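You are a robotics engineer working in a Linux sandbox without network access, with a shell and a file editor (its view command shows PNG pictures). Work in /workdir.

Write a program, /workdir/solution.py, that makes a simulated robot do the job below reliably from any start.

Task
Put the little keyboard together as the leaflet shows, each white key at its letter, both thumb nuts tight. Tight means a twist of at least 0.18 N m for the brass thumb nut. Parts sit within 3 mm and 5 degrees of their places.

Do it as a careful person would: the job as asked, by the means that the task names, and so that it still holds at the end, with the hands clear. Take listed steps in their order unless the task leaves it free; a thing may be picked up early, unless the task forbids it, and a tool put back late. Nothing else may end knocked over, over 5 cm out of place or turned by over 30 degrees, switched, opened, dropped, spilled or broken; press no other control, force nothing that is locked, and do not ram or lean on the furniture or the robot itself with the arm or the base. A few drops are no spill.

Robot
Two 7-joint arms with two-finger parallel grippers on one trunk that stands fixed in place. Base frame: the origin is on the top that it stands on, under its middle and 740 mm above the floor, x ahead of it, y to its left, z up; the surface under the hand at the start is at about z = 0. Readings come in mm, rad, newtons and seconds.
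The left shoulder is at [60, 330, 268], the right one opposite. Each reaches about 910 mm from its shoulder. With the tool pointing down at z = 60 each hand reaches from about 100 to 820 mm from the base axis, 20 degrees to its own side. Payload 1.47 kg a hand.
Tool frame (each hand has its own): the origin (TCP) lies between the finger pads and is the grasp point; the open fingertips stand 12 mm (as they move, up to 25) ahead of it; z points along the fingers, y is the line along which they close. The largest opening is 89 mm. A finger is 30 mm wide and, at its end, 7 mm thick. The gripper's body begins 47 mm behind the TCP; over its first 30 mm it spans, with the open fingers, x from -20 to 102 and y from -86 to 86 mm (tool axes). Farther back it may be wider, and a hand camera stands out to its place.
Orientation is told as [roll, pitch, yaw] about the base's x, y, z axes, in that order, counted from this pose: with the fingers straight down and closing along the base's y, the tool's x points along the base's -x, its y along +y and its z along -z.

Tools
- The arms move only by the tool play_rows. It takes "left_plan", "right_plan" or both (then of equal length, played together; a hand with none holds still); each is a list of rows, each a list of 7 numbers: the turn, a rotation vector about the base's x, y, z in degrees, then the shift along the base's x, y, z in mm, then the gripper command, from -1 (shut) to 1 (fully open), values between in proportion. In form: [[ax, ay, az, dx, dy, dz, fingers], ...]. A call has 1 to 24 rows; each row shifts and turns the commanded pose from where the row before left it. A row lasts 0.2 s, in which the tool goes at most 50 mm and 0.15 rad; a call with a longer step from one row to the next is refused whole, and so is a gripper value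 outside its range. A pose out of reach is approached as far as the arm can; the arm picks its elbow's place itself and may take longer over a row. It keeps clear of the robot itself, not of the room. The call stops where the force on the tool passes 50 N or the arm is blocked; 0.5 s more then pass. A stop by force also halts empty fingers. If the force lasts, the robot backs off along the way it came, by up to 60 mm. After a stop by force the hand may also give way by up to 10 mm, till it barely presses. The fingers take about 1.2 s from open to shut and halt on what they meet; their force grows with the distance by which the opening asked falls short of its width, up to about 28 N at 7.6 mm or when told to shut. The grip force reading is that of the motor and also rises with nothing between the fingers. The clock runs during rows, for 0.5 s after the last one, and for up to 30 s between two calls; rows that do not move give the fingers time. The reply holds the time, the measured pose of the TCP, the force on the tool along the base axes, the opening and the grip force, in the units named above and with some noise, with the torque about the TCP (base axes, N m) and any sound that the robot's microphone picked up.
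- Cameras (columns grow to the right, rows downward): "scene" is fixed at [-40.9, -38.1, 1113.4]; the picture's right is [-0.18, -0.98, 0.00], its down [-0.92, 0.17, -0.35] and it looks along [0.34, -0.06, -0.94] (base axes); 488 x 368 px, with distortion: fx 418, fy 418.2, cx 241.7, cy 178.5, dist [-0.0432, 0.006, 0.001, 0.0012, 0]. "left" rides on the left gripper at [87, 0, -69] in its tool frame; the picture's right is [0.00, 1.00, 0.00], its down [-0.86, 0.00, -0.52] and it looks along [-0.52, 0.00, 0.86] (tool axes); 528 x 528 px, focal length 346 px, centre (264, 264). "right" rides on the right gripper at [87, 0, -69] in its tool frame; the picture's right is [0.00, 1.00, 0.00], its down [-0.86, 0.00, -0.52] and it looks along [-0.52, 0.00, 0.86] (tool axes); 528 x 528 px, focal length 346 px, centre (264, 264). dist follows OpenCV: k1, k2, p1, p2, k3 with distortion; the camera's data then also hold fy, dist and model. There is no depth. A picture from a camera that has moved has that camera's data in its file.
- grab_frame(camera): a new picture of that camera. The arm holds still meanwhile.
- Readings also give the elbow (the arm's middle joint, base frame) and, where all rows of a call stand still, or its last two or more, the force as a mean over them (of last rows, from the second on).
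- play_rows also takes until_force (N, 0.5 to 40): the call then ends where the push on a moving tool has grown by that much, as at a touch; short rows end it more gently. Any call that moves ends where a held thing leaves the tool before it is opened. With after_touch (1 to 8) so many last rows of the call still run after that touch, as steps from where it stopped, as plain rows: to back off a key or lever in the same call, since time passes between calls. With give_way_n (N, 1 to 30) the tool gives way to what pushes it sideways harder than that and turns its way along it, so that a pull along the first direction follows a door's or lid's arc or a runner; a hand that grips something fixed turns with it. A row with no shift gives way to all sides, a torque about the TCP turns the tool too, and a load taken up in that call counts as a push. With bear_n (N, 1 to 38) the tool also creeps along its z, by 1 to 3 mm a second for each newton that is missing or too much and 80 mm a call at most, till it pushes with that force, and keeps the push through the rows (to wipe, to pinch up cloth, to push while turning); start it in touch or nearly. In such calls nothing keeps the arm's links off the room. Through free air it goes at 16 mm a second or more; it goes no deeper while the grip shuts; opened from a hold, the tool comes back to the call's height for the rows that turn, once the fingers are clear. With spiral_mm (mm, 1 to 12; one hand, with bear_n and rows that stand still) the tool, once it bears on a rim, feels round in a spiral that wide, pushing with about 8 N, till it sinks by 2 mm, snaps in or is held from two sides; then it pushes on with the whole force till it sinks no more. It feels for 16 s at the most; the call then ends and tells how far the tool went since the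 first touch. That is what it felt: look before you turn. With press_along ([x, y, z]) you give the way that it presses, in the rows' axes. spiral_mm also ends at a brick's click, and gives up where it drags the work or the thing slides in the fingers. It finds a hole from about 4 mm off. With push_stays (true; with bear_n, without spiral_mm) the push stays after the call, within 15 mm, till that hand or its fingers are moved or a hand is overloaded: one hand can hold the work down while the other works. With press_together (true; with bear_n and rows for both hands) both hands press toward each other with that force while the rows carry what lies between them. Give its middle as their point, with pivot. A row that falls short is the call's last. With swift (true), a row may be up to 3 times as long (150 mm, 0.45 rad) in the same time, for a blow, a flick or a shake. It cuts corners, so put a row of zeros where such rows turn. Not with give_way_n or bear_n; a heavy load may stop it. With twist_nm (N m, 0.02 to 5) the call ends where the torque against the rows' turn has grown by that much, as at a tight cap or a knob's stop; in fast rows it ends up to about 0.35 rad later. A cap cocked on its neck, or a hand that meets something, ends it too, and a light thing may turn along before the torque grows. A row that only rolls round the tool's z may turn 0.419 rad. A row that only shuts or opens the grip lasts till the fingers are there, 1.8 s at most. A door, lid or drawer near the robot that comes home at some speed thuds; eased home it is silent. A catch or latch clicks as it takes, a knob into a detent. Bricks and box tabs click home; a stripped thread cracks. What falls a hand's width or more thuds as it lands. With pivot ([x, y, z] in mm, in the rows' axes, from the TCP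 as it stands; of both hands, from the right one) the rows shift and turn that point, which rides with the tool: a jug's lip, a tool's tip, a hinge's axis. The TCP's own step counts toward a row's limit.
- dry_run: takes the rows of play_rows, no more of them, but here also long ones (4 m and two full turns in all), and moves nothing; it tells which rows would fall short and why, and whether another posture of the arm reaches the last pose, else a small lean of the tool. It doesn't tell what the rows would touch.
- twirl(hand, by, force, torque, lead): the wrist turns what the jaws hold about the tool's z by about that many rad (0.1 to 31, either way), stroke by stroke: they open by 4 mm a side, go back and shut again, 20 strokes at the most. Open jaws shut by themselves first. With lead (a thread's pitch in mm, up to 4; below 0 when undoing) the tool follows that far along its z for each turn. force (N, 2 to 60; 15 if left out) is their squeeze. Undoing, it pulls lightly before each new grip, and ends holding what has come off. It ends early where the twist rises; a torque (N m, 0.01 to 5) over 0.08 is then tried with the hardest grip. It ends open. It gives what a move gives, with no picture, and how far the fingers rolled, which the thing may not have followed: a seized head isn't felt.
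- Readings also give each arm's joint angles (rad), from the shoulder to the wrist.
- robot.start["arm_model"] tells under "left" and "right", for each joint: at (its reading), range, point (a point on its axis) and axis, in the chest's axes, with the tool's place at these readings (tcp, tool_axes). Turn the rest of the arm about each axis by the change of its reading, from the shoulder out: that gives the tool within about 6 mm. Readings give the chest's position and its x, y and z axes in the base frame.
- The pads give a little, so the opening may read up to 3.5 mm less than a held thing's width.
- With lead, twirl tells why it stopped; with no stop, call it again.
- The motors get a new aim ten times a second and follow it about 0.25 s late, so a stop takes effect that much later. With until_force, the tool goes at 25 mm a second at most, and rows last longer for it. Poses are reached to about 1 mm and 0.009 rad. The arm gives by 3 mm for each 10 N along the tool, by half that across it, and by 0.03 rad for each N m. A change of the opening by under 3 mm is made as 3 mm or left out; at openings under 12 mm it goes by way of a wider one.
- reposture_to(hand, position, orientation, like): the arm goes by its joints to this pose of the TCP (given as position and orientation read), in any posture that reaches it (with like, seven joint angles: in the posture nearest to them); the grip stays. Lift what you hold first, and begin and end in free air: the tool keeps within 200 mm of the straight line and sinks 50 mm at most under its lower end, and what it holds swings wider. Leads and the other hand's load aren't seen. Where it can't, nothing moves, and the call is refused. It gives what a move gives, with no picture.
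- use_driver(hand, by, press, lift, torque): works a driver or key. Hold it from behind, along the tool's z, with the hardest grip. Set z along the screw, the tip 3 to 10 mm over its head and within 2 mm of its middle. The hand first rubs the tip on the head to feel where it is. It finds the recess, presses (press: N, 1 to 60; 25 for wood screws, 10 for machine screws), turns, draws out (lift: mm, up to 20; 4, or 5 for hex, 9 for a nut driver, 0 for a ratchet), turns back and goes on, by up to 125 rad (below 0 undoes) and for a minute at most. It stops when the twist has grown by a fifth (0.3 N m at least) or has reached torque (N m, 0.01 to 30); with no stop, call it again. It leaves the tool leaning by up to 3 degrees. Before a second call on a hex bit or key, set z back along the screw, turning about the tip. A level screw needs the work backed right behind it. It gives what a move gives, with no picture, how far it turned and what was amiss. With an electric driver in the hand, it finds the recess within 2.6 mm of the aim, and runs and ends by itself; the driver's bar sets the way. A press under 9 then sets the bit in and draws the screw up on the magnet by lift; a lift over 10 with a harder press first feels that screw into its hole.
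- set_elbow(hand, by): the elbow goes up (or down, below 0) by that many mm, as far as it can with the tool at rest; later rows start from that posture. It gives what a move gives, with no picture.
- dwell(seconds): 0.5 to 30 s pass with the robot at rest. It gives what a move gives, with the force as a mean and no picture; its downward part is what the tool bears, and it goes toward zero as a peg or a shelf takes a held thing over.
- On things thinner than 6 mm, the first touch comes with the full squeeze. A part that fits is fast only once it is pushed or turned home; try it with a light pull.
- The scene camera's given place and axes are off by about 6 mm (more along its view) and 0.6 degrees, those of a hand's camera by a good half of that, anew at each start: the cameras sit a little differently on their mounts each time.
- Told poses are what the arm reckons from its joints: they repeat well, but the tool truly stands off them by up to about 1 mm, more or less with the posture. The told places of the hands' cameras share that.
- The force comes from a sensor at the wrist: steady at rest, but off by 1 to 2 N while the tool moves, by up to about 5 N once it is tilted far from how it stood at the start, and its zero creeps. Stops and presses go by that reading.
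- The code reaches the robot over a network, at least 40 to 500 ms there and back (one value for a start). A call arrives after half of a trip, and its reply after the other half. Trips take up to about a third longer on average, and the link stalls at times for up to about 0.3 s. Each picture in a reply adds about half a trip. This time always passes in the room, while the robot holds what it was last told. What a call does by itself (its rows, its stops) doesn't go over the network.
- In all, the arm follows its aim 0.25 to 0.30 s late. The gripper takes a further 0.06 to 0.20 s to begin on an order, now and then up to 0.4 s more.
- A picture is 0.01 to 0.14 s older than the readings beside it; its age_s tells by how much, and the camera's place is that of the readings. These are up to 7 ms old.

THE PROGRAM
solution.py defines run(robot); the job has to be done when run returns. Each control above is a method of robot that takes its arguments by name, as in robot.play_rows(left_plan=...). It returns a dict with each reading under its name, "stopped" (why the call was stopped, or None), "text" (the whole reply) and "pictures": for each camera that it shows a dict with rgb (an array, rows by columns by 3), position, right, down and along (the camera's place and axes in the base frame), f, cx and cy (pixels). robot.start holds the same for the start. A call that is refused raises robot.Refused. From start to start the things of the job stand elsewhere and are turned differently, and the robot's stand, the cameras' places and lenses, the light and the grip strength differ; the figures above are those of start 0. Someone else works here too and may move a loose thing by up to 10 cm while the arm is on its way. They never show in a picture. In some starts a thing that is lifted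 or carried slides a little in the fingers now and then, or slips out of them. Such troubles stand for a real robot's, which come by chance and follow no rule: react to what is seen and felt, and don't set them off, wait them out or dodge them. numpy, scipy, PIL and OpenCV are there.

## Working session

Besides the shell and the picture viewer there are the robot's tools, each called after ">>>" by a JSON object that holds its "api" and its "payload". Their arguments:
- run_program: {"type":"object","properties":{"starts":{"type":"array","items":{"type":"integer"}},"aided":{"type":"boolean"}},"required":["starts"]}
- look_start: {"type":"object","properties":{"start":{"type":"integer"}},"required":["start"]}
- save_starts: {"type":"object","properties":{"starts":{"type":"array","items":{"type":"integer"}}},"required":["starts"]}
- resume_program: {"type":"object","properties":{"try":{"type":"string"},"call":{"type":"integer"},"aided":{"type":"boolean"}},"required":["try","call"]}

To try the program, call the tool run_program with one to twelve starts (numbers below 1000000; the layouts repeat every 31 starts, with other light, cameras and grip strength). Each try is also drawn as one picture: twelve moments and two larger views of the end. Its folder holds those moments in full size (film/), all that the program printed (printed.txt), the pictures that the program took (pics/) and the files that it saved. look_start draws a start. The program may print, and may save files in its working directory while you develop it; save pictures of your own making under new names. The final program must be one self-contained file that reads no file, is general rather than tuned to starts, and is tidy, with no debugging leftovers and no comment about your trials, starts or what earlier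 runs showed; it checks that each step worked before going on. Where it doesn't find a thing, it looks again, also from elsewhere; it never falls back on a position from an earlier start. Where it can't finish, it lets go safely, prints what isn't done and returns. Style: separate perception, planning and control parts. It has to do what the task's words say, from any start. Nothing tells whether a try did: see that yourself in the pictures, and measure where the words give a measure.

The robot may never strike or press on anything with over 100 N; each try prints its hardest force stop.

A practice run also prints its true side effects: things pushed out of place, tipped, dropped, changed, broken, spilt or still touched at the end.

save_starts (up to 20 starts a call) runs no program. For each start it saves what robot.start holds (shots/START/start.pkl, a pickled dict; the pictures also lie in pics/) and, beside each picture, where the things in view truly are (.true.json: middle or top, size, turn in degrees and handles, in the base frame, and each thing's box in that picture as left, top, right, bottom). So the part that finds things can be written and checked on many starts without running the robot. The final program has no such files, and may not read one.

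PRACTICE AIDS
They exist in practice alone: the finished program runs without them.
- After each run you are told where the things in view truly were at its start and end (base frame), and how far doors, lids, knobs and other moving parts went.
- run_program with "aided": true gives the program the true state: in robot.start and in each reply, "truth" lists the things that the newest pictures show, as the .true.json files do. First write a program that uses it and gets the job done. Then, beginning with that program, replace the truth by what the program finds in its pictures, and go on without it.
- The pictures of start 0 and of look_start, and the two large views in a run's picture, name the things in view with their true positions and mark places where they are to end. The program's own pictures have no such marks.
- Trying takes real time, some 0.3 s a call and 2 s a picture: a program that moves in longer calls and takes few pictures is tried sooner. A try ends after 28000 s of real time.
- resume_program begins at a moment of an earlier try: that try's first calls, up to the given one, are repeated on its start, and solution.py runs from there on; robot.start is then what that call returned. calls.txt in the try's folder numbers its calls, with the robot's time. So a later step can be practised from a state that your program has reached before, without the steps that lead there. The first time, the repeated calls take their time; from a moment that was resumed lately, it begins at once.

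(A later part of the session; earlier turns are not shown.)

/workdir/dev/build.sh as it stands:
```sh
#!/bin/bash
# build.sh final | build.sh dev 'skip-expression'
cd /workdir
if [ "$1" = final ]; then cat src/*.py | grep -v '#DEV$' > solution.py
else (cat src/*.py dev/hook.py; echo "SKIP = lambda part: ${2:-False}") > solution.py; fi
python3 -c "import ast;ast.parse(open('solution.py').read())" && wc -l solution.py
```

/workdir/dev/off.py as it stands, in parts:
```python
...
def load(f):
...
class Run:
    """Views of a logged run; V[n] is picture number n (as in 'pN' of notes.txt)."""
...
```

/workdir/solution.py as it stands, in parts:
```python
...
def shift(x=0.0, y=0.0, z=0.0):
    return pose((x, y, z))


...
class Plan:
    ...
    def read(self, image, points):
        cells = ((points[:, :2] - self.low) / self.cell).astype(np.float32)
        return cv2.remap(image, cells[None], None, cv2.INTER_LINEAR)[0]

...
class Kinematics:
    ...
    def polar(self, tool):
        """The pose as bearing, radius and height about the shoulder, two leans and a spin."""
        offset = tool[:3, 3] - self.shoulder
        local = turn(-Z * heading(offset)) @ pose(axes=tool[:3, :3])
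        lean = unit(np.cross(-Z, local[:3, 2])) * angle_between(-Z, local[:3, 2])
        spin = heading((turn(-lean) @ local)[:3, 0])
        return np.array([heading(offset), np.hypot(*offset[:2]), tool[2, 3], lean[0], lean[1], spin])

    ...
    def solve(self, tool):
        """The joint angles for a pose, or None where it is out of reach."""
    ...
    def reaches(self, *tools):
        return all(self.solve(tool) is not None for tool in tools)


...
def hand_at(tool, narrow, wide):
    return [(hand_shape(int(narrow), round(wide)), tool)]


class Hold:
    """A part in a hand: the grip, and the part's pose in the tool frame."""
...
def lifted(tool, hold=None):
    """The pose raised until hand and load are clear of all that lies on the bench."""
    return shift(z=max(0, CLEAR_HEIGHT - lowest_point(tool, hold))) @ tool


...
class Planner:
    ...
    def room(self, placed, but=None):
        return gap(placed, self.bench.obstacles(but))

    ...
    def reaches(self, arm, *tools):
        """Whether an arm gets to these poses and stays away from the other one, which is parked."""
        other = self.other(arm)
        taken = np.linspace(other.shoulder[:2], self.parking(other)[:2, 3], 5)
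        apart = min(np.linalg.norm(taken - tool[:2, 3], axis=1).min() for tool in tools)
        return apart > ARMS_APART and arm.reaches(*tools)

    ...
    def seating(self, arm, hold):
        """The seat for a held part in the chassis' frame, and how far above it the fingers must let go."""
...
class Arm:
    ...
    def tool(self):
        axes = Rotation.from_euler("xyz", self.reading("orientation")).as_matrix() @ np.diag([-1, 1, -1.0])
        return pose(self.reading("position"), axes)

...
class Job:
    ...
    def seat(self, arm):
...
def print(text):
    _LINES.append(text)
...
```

>>> {"api": "run_program", "payload": {"starts": [1027,1044,1046,1037,1035,1024,1041,1031], "aided": true}}

```text
start 1027: the program ran to its end; ended at 1312 s after 706 calls; force stops 0; side effects: none; picture: runs/015_start1027/film.png
truly, at the start (base frame, mm): keyboard chassis middle [445.0, 150.0, 40.0], turned -90.0 degrees; low c white key middle [500.0, 489.0, 20.0], turned -88.0 degrees; d white key middle [325.0, 442.0, 20.0], turned -91.0 degrees; e white key middle [500.0, 377.0, 20.0], turned -89.0 degrees; f white key middle [327.0, 584.0, 20.0], turned -83.0 degrees; g white key middle [320.0, 377.0, 20.0], turned -88.0 degrees; a white key middle [500.0, 433.0, 20.0], turned -92.0 degrees; b white key middle [293.0, 527.0, 20.0], turned -97.0 degrees; high c white key middle [493.0, 604.0, 20.0], turned -132.0 degrees; black key middle [493.0, -65.0, 26.0], turned -88.0 degrees; black key middle [493.0, -110.0, 26.0], turned -91.0 degrees; black key middle [623.0, -152.0, 10.0], turned -6.0 degrees; black key middle [502.0, -193.0, 26.0], turned 130.0 degrees; black key middle [570.0, -277.0, 26.0], turned 94.0 degrees; pitch wheel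 middle [343.0, -284.0, 36.0], turned 123.0 degrees; modulation wheel middle [216.0, -165.0, 15.0], turned 12.0 degrees
truly, at the end (base frame, mm): keyboard chassis middle [445.0, 150.0, 40.0], turned -90.0 degrees; low c white key middle [447.0, 199.0, 38.0], turned -90.0 degrees; d white key middle [448.0, 176.0, 38.0], turned -90.0 degrees; e white key middle [447.0, 152.0, 38.0], turned -90.0 degrees; f white key middle [447.0, 128.0, 38.0], turned -90.0 degrees; g white key middle [447.0, 105.0, 38.0], turned -90.0 degrees; a white key middle [447.0, 80.0, 38.0], turned -90.0 degrees; b white key middle [447.0, 58.0, 38.0], turned -90.0 degrees; high c white key middle [447.0, 34.0, 38.0], turned -90.0 degrees; black key middle [471.0, 120.0, 44.0], turned -90.0 degrees; black key middle [471.0, 66.0, 44.0], turned -90.0 degrees; black key middle [471.0, 161.0, 44.0], turned -91.0 degrees; black key middle [471.0, 93.0, 44.0], turned -90.0 degrees; black key middle [471.0, 190.0, 44.0], turned -90.0 degrees; pitch wheel middle [405.0, 281.0, 53.0], turned 90.0 degrees; modulation wheel middle [405.0, 245.0, 53.0], turned -90.0 degrees
drops {'k key 2': 0.2, 'n wheel': 0.4, 'e cover': 0.6, 'b nut 1': 0.4}
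white key G: it is no longer where it was
black key 2: it left the fingers
modulation wheel: it left the fingers
hinge cover: it left the fingers
hinge cover: reposture_to was refused: it found no way there; nothing moved
thumb nut 1: it left the fingers
Not in place: thumb nut 2
calls 706 pics 191 real 2987 cpu 141

start 1044: the program ran to its end; ended at 2193 s after 1060 calls; force stops 0; side effects: none; picture: runs/015_start1044/film.png
truly, at the start (base frame, mm): keyboard chassis middle [445.0, 150.0, 40.0], turned -90.0 degrees; low c white key middle [500.0, 489.0, 20.0], turned -88.0 degrees; d white key middle [320.0, 433.0, 20.0], turned -92.0 degrees; e white key middle [500.0, 377.0, 20.0], turned -89.0 degrees; f white key middle [320.0, 545.0, 20.0], turned -91.0 degrees; g white key middle [320.0, 377.0, 20.0], turned -88.0 degrees; a white key middle [500.0, 433.0, 20.0], turned -92.0 degrees; b white key middle [320.0, 489.0, 20.0], turned -89.0 degrees; high c white key middle [433.0, 617.0, 14.0], turned -90.0 degrees; black key middle [493.0, -65.0, 26.0], turned -88.0 degrees; black key middle [494.0, -144.0, 26.0], turned 80.0 degrees; black key middle [586.0, -153.0, 26.0], turned -21.0 degrees; black key middle [482.0, -183.0, 26.0], turned 89.0 degrees; black key middle [472.0, -312.0, 24.0], turned -168.0 degrees; pitch wheel middle [363.0, -249.0, 36.0], turned -2.0 degrees; modulation wheel middle [315.0, -142.0, 36.0], turned -35.0 degrees
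truly, at the end (base frame, mm): keyboard chassis middle [445.0, 150.0, 40.0], turned -90.0 degrees; low c white key middle [447.0, 198.0, 38.0], turned -90.0 degrees; d white key middle [447.0, 175.0, 38.0], turned -90.0 degrees; e white key middle [447.0, 151.0, 38.0], turned -90.0 degrees; f white key middle [447.0, 128.0, 38.0], turned -90.0 degrees; g white key middle [447.0, 105.0, 38.0], turned -90.0 degrees; a white key middle [447.0, 81.0, 38.0], turned -90.0 degrees; b white key middle [448.0, 57.0, 38.0], turned -90.0 degrees; high c white key middle [447.0, 35.0, 38.0], turned -90.0 degrees; black key middle [470.0, 66.0, 44.0], turned -90.0 degrees; black key middle [470.0, 120.0, 44.0], turned -90.0 degrees; black key middle [470.0, 189.0, 44.0], turned -89.0 degrees; black key middle [470.0, 161.0, 44.0], turned -90.0 degrees; black key middle [470.0, 94.0, 44.0], turned -90.0 degrees; pitch wheel middle [404.0, 282.0, 53.0], turned -90.0 degrees; modulation wheel middle [404.0, 245.0, 53.0], turned 90.0 degrees
drops {'e key G': 0.5, 'n wheel': 0.9, 'e cover': 0.8, 'b nut 1': 0.9}
white key G: it left the fingers
modulation wheel: it left the fingers
modulation wheel: it does not sit in the fingers as it should
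hinge cover: it left the fingers
hinge cover: it is nowhere to be seen
hinge cover: it does not go into its seat
thumb nut 1: it left the fingers
Not in place: thumb nut 2
calls 1060 pics 353 real 4405 cpu 329

start 1046: the program ran to its end; ended at 1264 s after 709 calls; force stops 0; side effects: none; picture: runs/015_start1046/film.png
truly, at the start (base frame, mm): keyboard chassis middle [445.0, -150.0, 40.0], turned -90.0 degrees; low c white key middle [427.0, 211.0, 20.0], turned -82.0 degrees; d white key middle [321.0, 133.0, 20.0], turned -92.0 degrees; e white key middle [501.0, 77.0, 20.0], turned -89.0 degrees; f white key middle [297.0, 267.0, 20.0], turned -92.0 degrees; g white key middle [321.0, 77.0, 20.0], turned -88.0 degrees; a white key middle [534.0, 143.0, 20.0], turned -83.0 degrees; b white key middle [243.0, 199.0, 20.0], turned 86.0 degrees; high c white key middle [473.0, 324.0, 14.0], turned -45.0 degrees; black key middle [493.0, -365.0, 26.0], turned -88.0 degrees; black key middle [488.0, -397.0, 26.0], turned 85.0 degrees; black key middle [478.0, -476.0, 26.0], turned 58.0 degrees; black key middle [593.0, -531.0, 26.0], turned -152.0 degrees; black key middle [465.0, -550.0, 26.0], turned -65.0 degrees; pitch wheel middle [233.0, -437.0, 36.0], turned 20.0 degrees; modulation wheel middle [344.0, -577.0, 36.0], turned 0.0 degrees
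truly, at the end (base frame, mm): keyboard chassis middle [445.0, -150.0, 40.0], turned -90.0 degrees; low c white key middle [448.0, -102.0, 38.0], turned -90.0 degrees; d white key middle [447.0, -125.0, 38.0], turned -90.0 degrees; e white key middle [447.0, -149.0, 38.0], turned -90.0 degrees; f white key middle [448.0, -172.0, 38.0], turned -90.0 degrees; g white key middle [448.0, -196.0, 38.0], turned -90.0 degrees; a white key middle [447.0, -220.0, 38.0], turned -90.0 degrees; b white key middle [447.0, -243.0, 38.0], turned -90.0 degrees; high c white key middle [447.0, -267.0, 38.0], turned -90.0 degrees; black key middle [471.0, -207.0, 44.0], turned -90.0 degrees; black key middle [472.0, -181.0, 44.0], turned -90.0 degrees; black key middle [471.0, -111.0, 44.0], turned -90.0 degrees; black key middle [470.0, -139.0, 44.0], turned -90.0 degrees; black key middle [471.0, -234.0, 44.0], turned -91.0 degrees; pitch wheel middle [406.0, -19.0, 53.0], turned 90.0 degrees; modulation wheel middle [406.0, -54.0, 53.0], turned 90.0 degrees
drops {'e key F': 0.2, 'h wheel': 0.6, 'e cover': 0.9, 'b nut 1': 0.2}
white key F: it left the fingers
white key F: reposture_to was refused: it found no way there; nothing moved
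white key C': it is no longer where it was
pitch wheel: it left the fingers
hinge cover: it left the fingers
thumb nut 1: it left the fingers
Not in place: thumb nut 2
calls 709 pics 190 real 3018 cpu 128

start 1037: the program ran to its end; ended at 1048 s after 593 calls; force stops 0; side effects: none; picture: runs/015_start1037/film.png
truly, at the start (base frame, mm): keyboard chassis middle [445.0, -150.0, 40.0], turned -90.0 degrees; low c white key middle [500.0, 189.0, 20.0], turned -88.0 degrees; d white key middle [320.0, 133.0, 20.0], turned -92.0 degrees; e white key middle [500.0, 77.0, 20.0], turned -89.0 degrees; f white key middle [279.0, 286.0, 20.0], turned -61.0 degrees; g white key middle [320.0, 77.0, 20.0], turned -88.0 degrees; a white key middle [500.0, 133.0, 20.0], turned -92.0 degrees; b white key middle [320.0, 189.0, 20.0], turned -89.0 degrees; high c white key middle [501.0, 309.0, 19.0], turned 23.0 degrees; black key middle [493.0, -365.0, 26.0], turned -88.0 degrees; black key middle [493.0, -410.0, 26.0], turned -91.0 degrees; black key middle [493.0, -455.0, 26.0], turned -89.0 degrees; black key middle [493.0, -500.0, 26.0], turned -92.0 degrees; black key middle [489.0, -587.0, 26.0], turned 143.0 degrees; pitch wheel middle [193.0, -435.0, 15.0], turned 167.0 degrees; modulation wheel middle [409.0, -590.0, 36.0], turned 59.0 degrees
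truly, at the end (base frame, mm): keyboard chassis middle [445.0, -150.0, 40.0], turned -90.0 degrees; low c white key middle [447.0, -101.0, 38.0], turned -90.0 degrees; d white key middle [448.0, -125.0, 38.0], turned -90.0 degrees; e white key middle [448.0, -148.0, 38.0], turned -90.0 degrees; f white key middle [447.0, -172.0, 38.0], turned -90.0 degrees; g white key middle [447.0, -195.0, 38.0], turned -90.0 degrees; high c white key middle [447.0, -266.0, 38.0], turned -90.0 degrees; black key middle [471.0, -139.0, 44.0], turned -90.0 degrees; black key middle [471.0, -180.0, 44.0], turned -90.0 degrees; black key middle [472.0, -112.0, 44.0], turned -90.0 degrees; pitch wheel middle [405.0, -19.0, 53.0], turned -90.0 degrees; modulation wheel middle [405.0, -55.0, 53.0], turned 90.0 degrees; hinge cover middle [516.0, -183.0, 48.0], turned 90.0 degrees; brass thumb nut middle [290.0, -310.0, 19.0], turned 2.0 degrees; orange jack lead middle [347.0, 421.0, 3.0]; red jack lead middle [347.0, 348.0, 3.0]
drops {" key C'": 0.7, 'n wheel': 0.1, 'e cover': 0.1, 'b nut 1': 0.7}
white key C': it left the fingers
modulation wheel: it left the fingers
hinge cover: it left the fingers
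thumb nut 1: it left the fingers
Not in place: thumb nut 2
calls 593 pics 165 real 2508 cpu 131

start 1035: the program ran to its end; ended at 1383 s after 705 calls; force stops 0; side effects: none; picture: runs/015_start1035/film.png
truly, at the start (base frame, mm): keyboard chassis middle [395.0, -100.0, 40.0], turned -90.0 degrees; low c white key middle [451.0, 239.0, 20.0], turned -88.0 degrees; d white key middle [271.0, 183.0, 20.0], turned -92.0 degrees; e white key middle [451.0, 127.0, 20.0], turned -89.0 degrees; f white key middle [288.0, 310.0, 20.0], turned -93.0 degrees; g white key middle [271.0, 127.0, 20.0], turned -88.0 degrees; a white key middle [451.0, 183.0, 20.0], turned -92.0 degrees; b white key middle [271.0, 239.0, 20.0], turned -89.0 degrees; high c white key middle [457.0, 325.0, 20.0], turned 123.0 degrees; black key middle [443.0, -315.0, 26.0], turned -88.0 degrees; black key middle [443.0, -360.0, 26.0], turned -91.0 degrees; black key middle [443.0, -405.0, 26.0], turned -89.0 degrees; black key middle [443.0, -450.0, 26.0], turned -92.0 degrees; black key middle [416.0, -554.0, 26.0], turned 157.0 degrees; pitch wheel middle [308.0, -453.0, 36.0], turned 54.0 degrees; hinge cover middle [195.0, -57.0, 20.0], turned 49.0 degrees
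truly, at the end (base frame, mm): keyboard chassis middle [395.0, -100.0, 40.0], turned -90.0 degrees; low c white key middle [397.0, -52.0, 38.0], turned -90.0 degrees; d white key middle [397.0, -75.0, 38.0], turned -90.0 degrees; e white key middle [398.0, -98.0, 38.0], turned -90.0 degrees; f white key middle [398.0, -122.0, 38.0], turned -90.0 degrees; g white key middle [397.0, -145.0, 38.0], turned -90.0 degrees; a white key middle [397.0, -169.0, 38.0], turned -90.0 degrees; b white key middle [397.0, -192.0, 38.0], turned -90.0 degrees; high c white key middle [398.0, -216.0, 38.0], turned -90.0 degrees; black key middle [421.0, -131.0, 44.0], turned -90.0 degrees; black key middle [421.0, -157.0, 44.0], turned -90.0 degrees; black key middle [421.0, -184.0, 44.0], turned -90.0 degrees; black key middle [421.0, -89.0, 44.0], turned -90.0 degrees; black key middle [422.0, -61.0, 44.0], turned -90.0 degrees; pitch wheel middle [356.0, 31.0, 53.0], turned 90.0 degrees; modulation wheel middle [355.0, -5.0, 53.0], turned 90.0 degrees
drops {'e key F': 0.3, 'h wheel': 0.6, 'e cover': 0.4, 'b nut 1': 0.3}
white key F: it is no longer where it was
white key F: it left the fingers
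pitch wheel: it left the fingers
modulation wheel: it is no longer where it was
hinge cover: it left the fingers
hinge cover: reposture_to was refused: it found no way there; nothing moved
thumb nut 1: it left the fingers
Not in place: thumb nut 2
calls 705 pics 200 real 3058 cpu 153

start 1024: the program ran to its end; ended at 1125 s after 667 calls; force stops 0; side effects: none; picture: runs/015_start1024/film.png
truly, at the start (base frame, mm): keyboard chassis middle [445.0, 150.0, 40.0], turned -90.0 degrees; low c white key middle [501.0, 489.0, 20.0], turned -88.0 degrees; d white key middle [321.0, 433.0, 20.0], turned -92.0 degrees; e white key middle [501.0, 377.0, 20.0], turned -89.0 degrees; f white key middle [274.0, 571.0, 20.0], turned 67.0 degrees; g white key middle [321.0, 377.0, 20.0], turned -88.0 degrees; a white key middle [501.0, 433.0, 20.0], turned -92.0 degrees; b white key middle [321.0, 489.0, 20.0], turned -89.0 degrees; high c white key middle [462.0, 589.0, 20.0], turned -84.0 degrees; black key middle [435.0, -47.0, 26.0], turned -94.0 degrees; black key middle [493.0, -110.0, 26.0], turned -91.0 degrees; black key middle [493.0, -155.0, 26.0], turned -89.0 degrees; black key middle [493.0, -200.0, 26.0], turned -92.0 degrees; black key middle [495.0, -306.0, 25.0], turned -29.0 degrees; pitch wheel middle [275.0, -60.0, 36.0], turned 76.0 degrees; modulation wheel middle [346.0, -276.0, 36.0], turned -79.0 degrees
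truly, at the end (base frame, mm): keyboard chassis middle [445.0, 150.0, 40.0], turned -90.0 degrees; low c white key middle [448.0, 199.0, 38.0], turned -90.0 degrees; d white key middle [448.0, 175.0, 38.0], turned -90.0 degrees; e white key middle [447.0, 151.0, 38.0], turned -90.0 degrees; f white key middle [448.0, 128.0, 38.0], turned -90.0 degrees; g white key middle [448.0, 105.0, 38.0], turned -90.0 degrees; a white key middle [447.0, 81.0, 38.0], turned -90.0 degrees; b white key middle [448.0, 57.0, 38.0], turned -90.0 degrees; high c white key middle [447.0, 34.0, 38.0], turned -90.0 degrees; black key middle [472.0, 92.0, 44.0], turned -90.0 degrees; black key middle [471.0, 65.0, 44.0], turned -90.0 degrees; black key middle [471.0, 120.0, 44.0], turned -90.0 degrees; black key middle [471.0, 161.0, 44.0], turned -90.0 degrees; black key middle [472.0, 190.0, 44.0], turned -91.0 degrees; pitch wheel middle [405.0, 281.0, 53.0], turned -90.0 degrees; modulation wheel middle [405.0, 246.0, 53.0], turned -90.0 degrees
drops {'k key 5': 0.4, 'h wheel': 0.7, 'e cover': 0.5, 'b nut 1': 0.5}
white key G: the fingers did not get it
black key 5: it left the fingers
pitch wheel: it left the fingers
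pitch wheel: the fingers did not get it
hinge cover: it left the fingers
thumb nut 1: it left the fingers
Not in place: thumb nut 2
calls 667 pics 196 real 2776 cpu 144

start 1041: the program ran to its end; ended at 1413 s after 852 calls; force stops 0; side effects: none; picture: runs/015_start1041/film.png
truly, at the start (base frame, mm): keyboard chassis middle [443.0, 134.0, 40.0], turned 86.0 degrees; low c white key middle [501.0, 489.0, 20.0], turned -88.0 degrees; d white key middle [321.0, 433.0, 20.0], turned -92.0 degrees; e white key middle [501.0, 377.0, 20.0], turned -89.0 degrees; f white key middle [256.0, 592.0, 21.0], turned 29.0 degrees; g white key middle [321.0, 377.0, 20.0], turned -88.0 degrees; a white key middle [501.0, 433.0, 20.0], turned -92.0 degrees; b white key middle [321.0, 489.0, 20.0], turned -89.0 degrees; high c white key middle [500.0, 599.0, 20.0], turned 119.0 degrees; black key middle [493.0, -65.0, 26.0], turned -88.0 degrees; black key middle [470.0, -105.0, 26.0], turned -79.0 degrees; black key middle [493.0, -155.0, 26.0], turned -89.0 degrees; black key middle [574.0, -193.0, 26.0], turned -81.0 degrees; black key middle [451.0, -247.0, 26.0], turned -1.0 degrees; pitch wheel middle [373.0, -210.0, 36.0], turned -110.0 degrees; modulation wheel middle [279.0, -247.0, 36.0], turned 107.0 degrees
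truly, at the end (base frame, mm): keyboard chassis middle [443.0, 134.0, 40.0], turned 86.0 degrees; low c white key middle [437.0, 85.0, 38.0], turned 86.0 degrees; d white key middle [439.0, 109.0, 38.0], turned 86.0 degrees; e white key middle [441.0, 132.0, 38.0], turned 86.0 degrees; f white key middle [442.0, 156.0, 38.0], turned 86.0 degrees; g white key middle [444.0, 179.0, 38.0], turned 86.0 degrees; a white key middle [446.0, 203.0, 38.0], turned 86.0 degrees; b white key middle [447.0, 226.0, 38.0], turned 86.0 degrees; high c white key middle [449.0, 370.0, 20.0], turned 86.0 degrees; black key middle [424.0, 219.0, 44.0], turned 86.0 degrees; black key middle [421.0, 193.0, 44.0], turned 86.0 degrees; black key middle [420.0, 167.0, 44.0], turned 86.0 degrees; black key middle [416.0, 125.0, 44.0], turned 86.0 degrees; black key middle [415.0, 97.0, 44.0], turned 86.0 degrees; pitch wheel middle [474.0, 1.0, 53.0], turned -94.0 degrees; modulation wheel middle [476.0, 37.0, 53.0], turned 86.0 degrees
drops {'k key 1': 0.4, 'h wheel': 0.3, 'e cover': 0.5, 'b nut 1': 0.4}
GAVE UP white key C'
black key 1: it left the fingers
pitch wheel: it left the fingers
Stopped: the white key C' could not be put in its place
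Not in place: white key C', hinge cover, thumb nut 1, thumb nut 2
calls 852 pics 219 real 2681 cpu 194

start 1031: the program ran to its end; ended at 1147 s after 660 calls; force stops 0; side effects: none; picture: runs/015_start1031/film.png
truly, at the start (base frame, mm): keyboard chassis middle [445.0, 50.0, 40.0], turned -90.0 degrees; low c white key middle [501.0, 389.0, 20.0], turned -88.0 degrees; d white key middle [321.0, 333.0, 20.0], turned -92.0 degrees; e white key middle [501.0, 277.0, 20.0], turned -89.0 degrees; f white key middle [254.0, 488.0, 21.0], turned -133.0 degrees; g white key middle [321.0, 277.0, 20.0], turned -88.0 degrees; a white key middle [501.0, 333.0, 20.0], turned -92.0 degrees; b white key middle [321.0, 389.0, 20.0], turned -89.0 degrees; high c white key middle [441.0, 492.0, 20.0], turned 16.0 degrees; black key middle [523.0, -170.0, 26.0], turned -85.0 degrees; black key middle [493.0, -210.0, 26.0], turned -91.0 degrees; black key middle [472.0, -265.0, 26.0], turned -87.0 degrees; black key middle [493.0, -300.0, 26.0], turned -92.0 degrees; black key middle [539.0, -376.0, 26.0], turned 21.0 degrees; pitch wheel middle [300.0, -312.0, 36.0], turned -168.0 degrees; modulation wheel middle [206.0, -106.0, 25.0], turned -177.0 degrees
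truly, at the end (base frame, mm): keyboard chassis middle [445.0, 50.0, 40.0], turned -90.0 degrees; low c white key middle [448.0, 99.0, 38.0], turned -90.0 degrees; d white key middle [448.0, 75.0, 38.0], turned -90.0 degrees; e white key middle [448.0, 52.0, 38.0], turned -90.0 degrees; f white key middle [447.0, 28.0, 38.0], turned -90.0 degrees; g white key middle [448.0, 5.0, 38.0], turned -90.0 degrees; a white key middle [447.0, -19.0, 38.0], turned -90.0 degrees; b white key middle [447.0, -43.0, 38.0], turned -90.0 degrees; high c white key middle [447.0, -66.0, 38.0], turned -90.0 degrees; black key middle [471.0, -8.0, 44.0], turned -90.0 degrees; black key middle [471.0, -34.0, 44.0], turned -91.0 degrees; black key middle [472.0, 61.0, 44.0], turned -90.0 degrees; black key middle [471.0, 20.0, 44.0], turned -90.0 degrees; black key middle [472.0, 89.0, 44.0], turned -90.0 degrees; pitch wheel middle [405.0, 181.0, 53.0], turned -90.0 degrees; modulation wheel middle [405.0, 145.0, 53.0], turned -90.0 degrees
drops {'e key C': 0.1, 'n wheel': 0.3, 'e cover': 0.5, 'b nut 1': 0.5}
white key C: it left the fingers
white key G: it is no longer where it was
modulation wheel: it left the fingers
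hinge cover: it left the fingers
thumb nut 1: it left the fingers
thumb nut 1: no hand can take it where it lies
Not in place: thumb nut 2
calls 660 pics 191 real 2706 cpu 112
```

```bash
cd /workdir; dev/build.sh final; grep "C'" runs/015_start1041/notes.txt | cut -c1-140 | head -24; cat > /tmp/t.py <<'E'
exec(open('dev/off.py').read())
R=Run('start1041'); n=[x[5] for x in R.notes if x[0]=='still' and x[1]=="white key C'"][1]; b,P=R.bench(n); p=b.by["white key C'"]
for g in p.grips:
    if g.seats:
        h=Hold(p,g,np.eye(4)); tool=b.chassis@p.seat@g.tool
        print(g.tool[:3,3].round(),[(a.polar(tool).round(2)[[0,1,5]].tolist(),a.solve(tool) is not None,P.reaches(a,tool,lifted(tool,h)),(P.seating(a,h) or [0,None])[1]) for a in P.arms],[round(P.room(hand_at(shift(z=d)@tool,h.width,h.release),p),1) for d in (0,6,9,12)])
print(P.arms[0].low,P.arms[0].high)
for s in ('start1027','start1046','start1035'):
    d=glob.glob('runs/*'+s)[-1]; st,log,N=pickle.load(open(d+'/log.pkl','rb'))
    for i,(c,a,r) in enumerate(log):
        if isinstance(r,str):
            q=[l[2] for l in log[:i] if 'left_position' in l[2]][-1]
            print(s,i+1,{k:np.round(v,2).tolist() if k!='hand' else v for k,v in a.items()})
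            for h in('left','right'): print('    ',h,q[h+'_position'],q[h+'_orientation'],q[h+'_joint angles'],q[h+'_opening'])
            print('    ',[(x[0],x[1][-5:],x[6]) for x in N if i-12<x[6]<i+40 and x[0] in('grasp','down')])
E
python3 /tmp/t.py
```

```text
2037 solution.py
  #36 p15 search white key C' 0.95 [500.9, 598.8, 20.5] yaw 118.5 tilt 0.4
  #252 p74 search white key C' 0.95 [500.5, 598.1, 20.8] yaw 118.5 tilt 0.4
  #256 p75 still white key C' 0.95 [500.3, 598.0, 20.1] yaw 118.5 tilt 0.0
  #258 p75 grasp white key C' 22.40 [501.1, 597.8, 42.4] yaw 28.4 tilt 179.7
  #261 p76 inhand white key C' 0.91 [499.9, 597.3, 109.1] yaw 118.3 tilt 0.1 d [0.3, -0.1, -0.1] [1, -1, 1]
  #272 p78 search white key C' 0.95 [449.1, 368.7, 20.6] yaw 85.6 tilt 0.3
  #276 p79 still white key C' 0.90 [448.9, 368.6, 20.0] yaw 85.6 tilt 0.0
  #278 p79 grasp white key C' 22.80 [449.1, 368.4, 42.9] yaw -4.8 tilt 179.8
  #281 p80 inhand white key C' 0.86 [448.3, 368.1, 109.6] yaw 85.4 tilt 0.1 d [0.3, 0.1, -0.2] [-1, -2, -3]
  #292 p82 search white key C' 0.95 [449.2, 369.4, 20.2] yaw 85.8 tilt 0.3
  #296 p83 still white key C' 0.91 [449.1, 369.4, 20.0] yaw 85.8 tilt 0.0
  #298 p83 grasp white key C' 22.40 [422.2, 371.2, 43.3] yaw -4.3 tilt 179.7
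  #301 p84 inhand white key C' 0.89 [449.2, 368.6, 110.0] yaw 85.7 tilt 0.4 d [0.1, 0.0, -0.2] [-1, -2, -1]
  #312 p86 search white key C' 0.93 [449.7, 369.5, 21.1] yaw 86.2 tilt 0.3
  #316 p87 still white key C' 0.91 [449.4, 369.7, 20.1] yaw 86.2 tilt 0.0
  #318 p87 grasp white key C' 22.40 [422.0, 371.9, 42.6] yaw -3.7 tilt 179.8
  #321 p88 inhand white key C' 0.88 [448.5, 370.1, 109.6] yaw 86.2 tilt 0.1 d [0.1, -0.1, -0.0] [2, 0, 0]
  #348 p97 search white key C' 0.95 [448.7, 369.9, 20.7] yaw 85.7 tilt 0.3
  #352 p99 search white key C' 0.95 [448.7, 369.4, 20.6] yaw 85.7 tilt 0.3
  #356 p100 still white key C' 0.91 [448.5, 369.4, 20.1] yaw 85.7 tilt 0.0
  #358 p100 grasp white key C' 22.40 [449.4, 368.9, 43.8] yaw -4.2 tilt 179.8
  #361 p101 inhand white key C' 0.86 [446.9, 369.2, 109.4] yaw 85.7 tilt 0.3 d [-0.1, -0.2, -0.2] [0, -2, 2]
  #372 p103 search white key C' 0.96 [449.2, 369.8, 20.5] yaw 86.3 tilt 0.3
  #376 p104 still white key C' 0.92 [449.1, 369.8, 20.1] yaw 86.3 tilt 0.0
[  0. -76.  31.] [([-0.2, 405.45, -3.01], False, False, None), ([0.97, 702.39, 2.1], True, True, None)] [np.float64(-5.8), np.float64(-5.7), np.float64(-3.0), np.float64(-0.0)]
[  0. -76.  35.] [([-0.2, 405.45, -3.01], False, False, None), ([0.97, 702.39, 2.1], True, True, 9)] [np.float64(-5.8), np.float64(-2.0), np.float64(1.0), np.float64(4.0)]
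[  0. -68.  31.] [([-0.2, 397.52, -3.01], False, False, None), ([0.98, 698.38, 2.09], True, True, None)] [np.float64(-5.8), np.float64(-5.7), np.float64(-3.0), np.float64(-0.0)]
[  0. -68.  35.] [([-0.2, 397.52, -3.01], False, False, None), ([0.98, 698.38, 2.09], True, True, 9)] [np.float64(-5.8), np.float64(-2.0), np.float64(1.0), np.float64(4.0)]
[  0. -56.  31.] [([-0.21, 385.63, -3.01], False, False, None), ([0.99, 692.5, 2.08], True, True, None)] [np.float64(-5.8), np.float64(-5.7), np.float64(-3.0), np.float64(-0.0)]
[  0. -56.  35.] [([-0.21, 385.63, -3.01], False, False, None), ([0.99, 692.5, 2.08], True, True, 9)] [np.float64(-5.8), np.float64(-2.0), np.float64(1.0), np.float64(4.0)]
[  0. -40.  31.] [([-0.21, 369.78, -3.0], False, False, None), ([1.01, 684.9, 2.06], True, True, None)] [np.float64(-5.8), np.float64(-5.7), np.float64(-3.0), np.float64(-0.0)]
[  0. -40.  35.] [([-0.21, 369.78, -3.0], False, False, None), ([1.01, 684.9, 2.06], True, True, 9)] [np.float64(-5.8), np.float64(-2.0), np.float64(1.0), np.float64(4.0)]
[-3.05433 -2.02458 -3.05433 -0.05236 -3.05433 -1.65806 -3.05433] [3.05433 2.05949 3.05433 3.15905 3.05433 3.10669 3.05433]
start1027 608 {'hand': 'right', 'position': [406.88, -16.28, 207.68], 'orientation': [0.79, -0.0, 0.4], 'like': [0.41, 0.02, 0.0, 2.22, 0.91, 1.11, 2.64]}
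     left [206.0, 545.3, 279.6] [0.002, 0.002, -2.168] [-0.946, -0.775, -0.021, 2.532, -0.014, 1.381, 0.016] 44.9
     right [391.8, -15.7, 221.0] [0.614, 0.484, -0.316] [0.48, -0.113, -0.017, 2.335, 0.941, 0.991, -2.777] 16.8
     [('grasp', 'cover', 601), ('grasp', 'cover', 626), ('grasp', 'cover', 635), ('down', 'cover', 645)]
start1046 140 {'hand': 'left', 'position': [399.92, 17.69, 207.66], 'orientation': [-0.75, -0.25, -0.25], 'like': [0.52, -0.18, 0.0, 2.47, 1.12, 0.75, 2.49]}
     left [371.7, 146.2, 181.8] [-0.213, 0.33, 1.205] [0.387, -0.463, 0.007, 2.702, 0.489, 0.73, -1.845] 17.6
     right [205.8, -545.3, 279.9] [-0.001, -0.002, 2.166] [-0.946, -0.771, -0.023, 2.529, -0.014, 1.386, 0.016] 88.8
     [('grasp', 'key F', 135), ('grasp', 'key F', 158), ('grasp', 'key F', 167)]
start1035 597 {'hand': 'right', 'position': [406.88, -16.27, 207.69], 'orientation': [0.78, -0.0, 0.4], 'like': [0.41, 0.02, 0.0, 2.22, 0.91, 1.11, 2.64]}
     left [303.4, 420.0, 279.7] [0.002, 0.002, -2.789] [-0.34, -0.775, -0.01, 2.532, -0.007, 1.382, 0.005] 44.8
     right [392.1, -15.0, 220.8] [0.612, 0.482, -0.309] [0.539, -0.108, -0.073, 2.33, 0.929, 0.991, -2.775] 16.6
     [('grasp', 'cover', 590), ('grasp', 'cover', 615), ('grasp', 'cover', 624), ('down', 'cover', 633)]
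```

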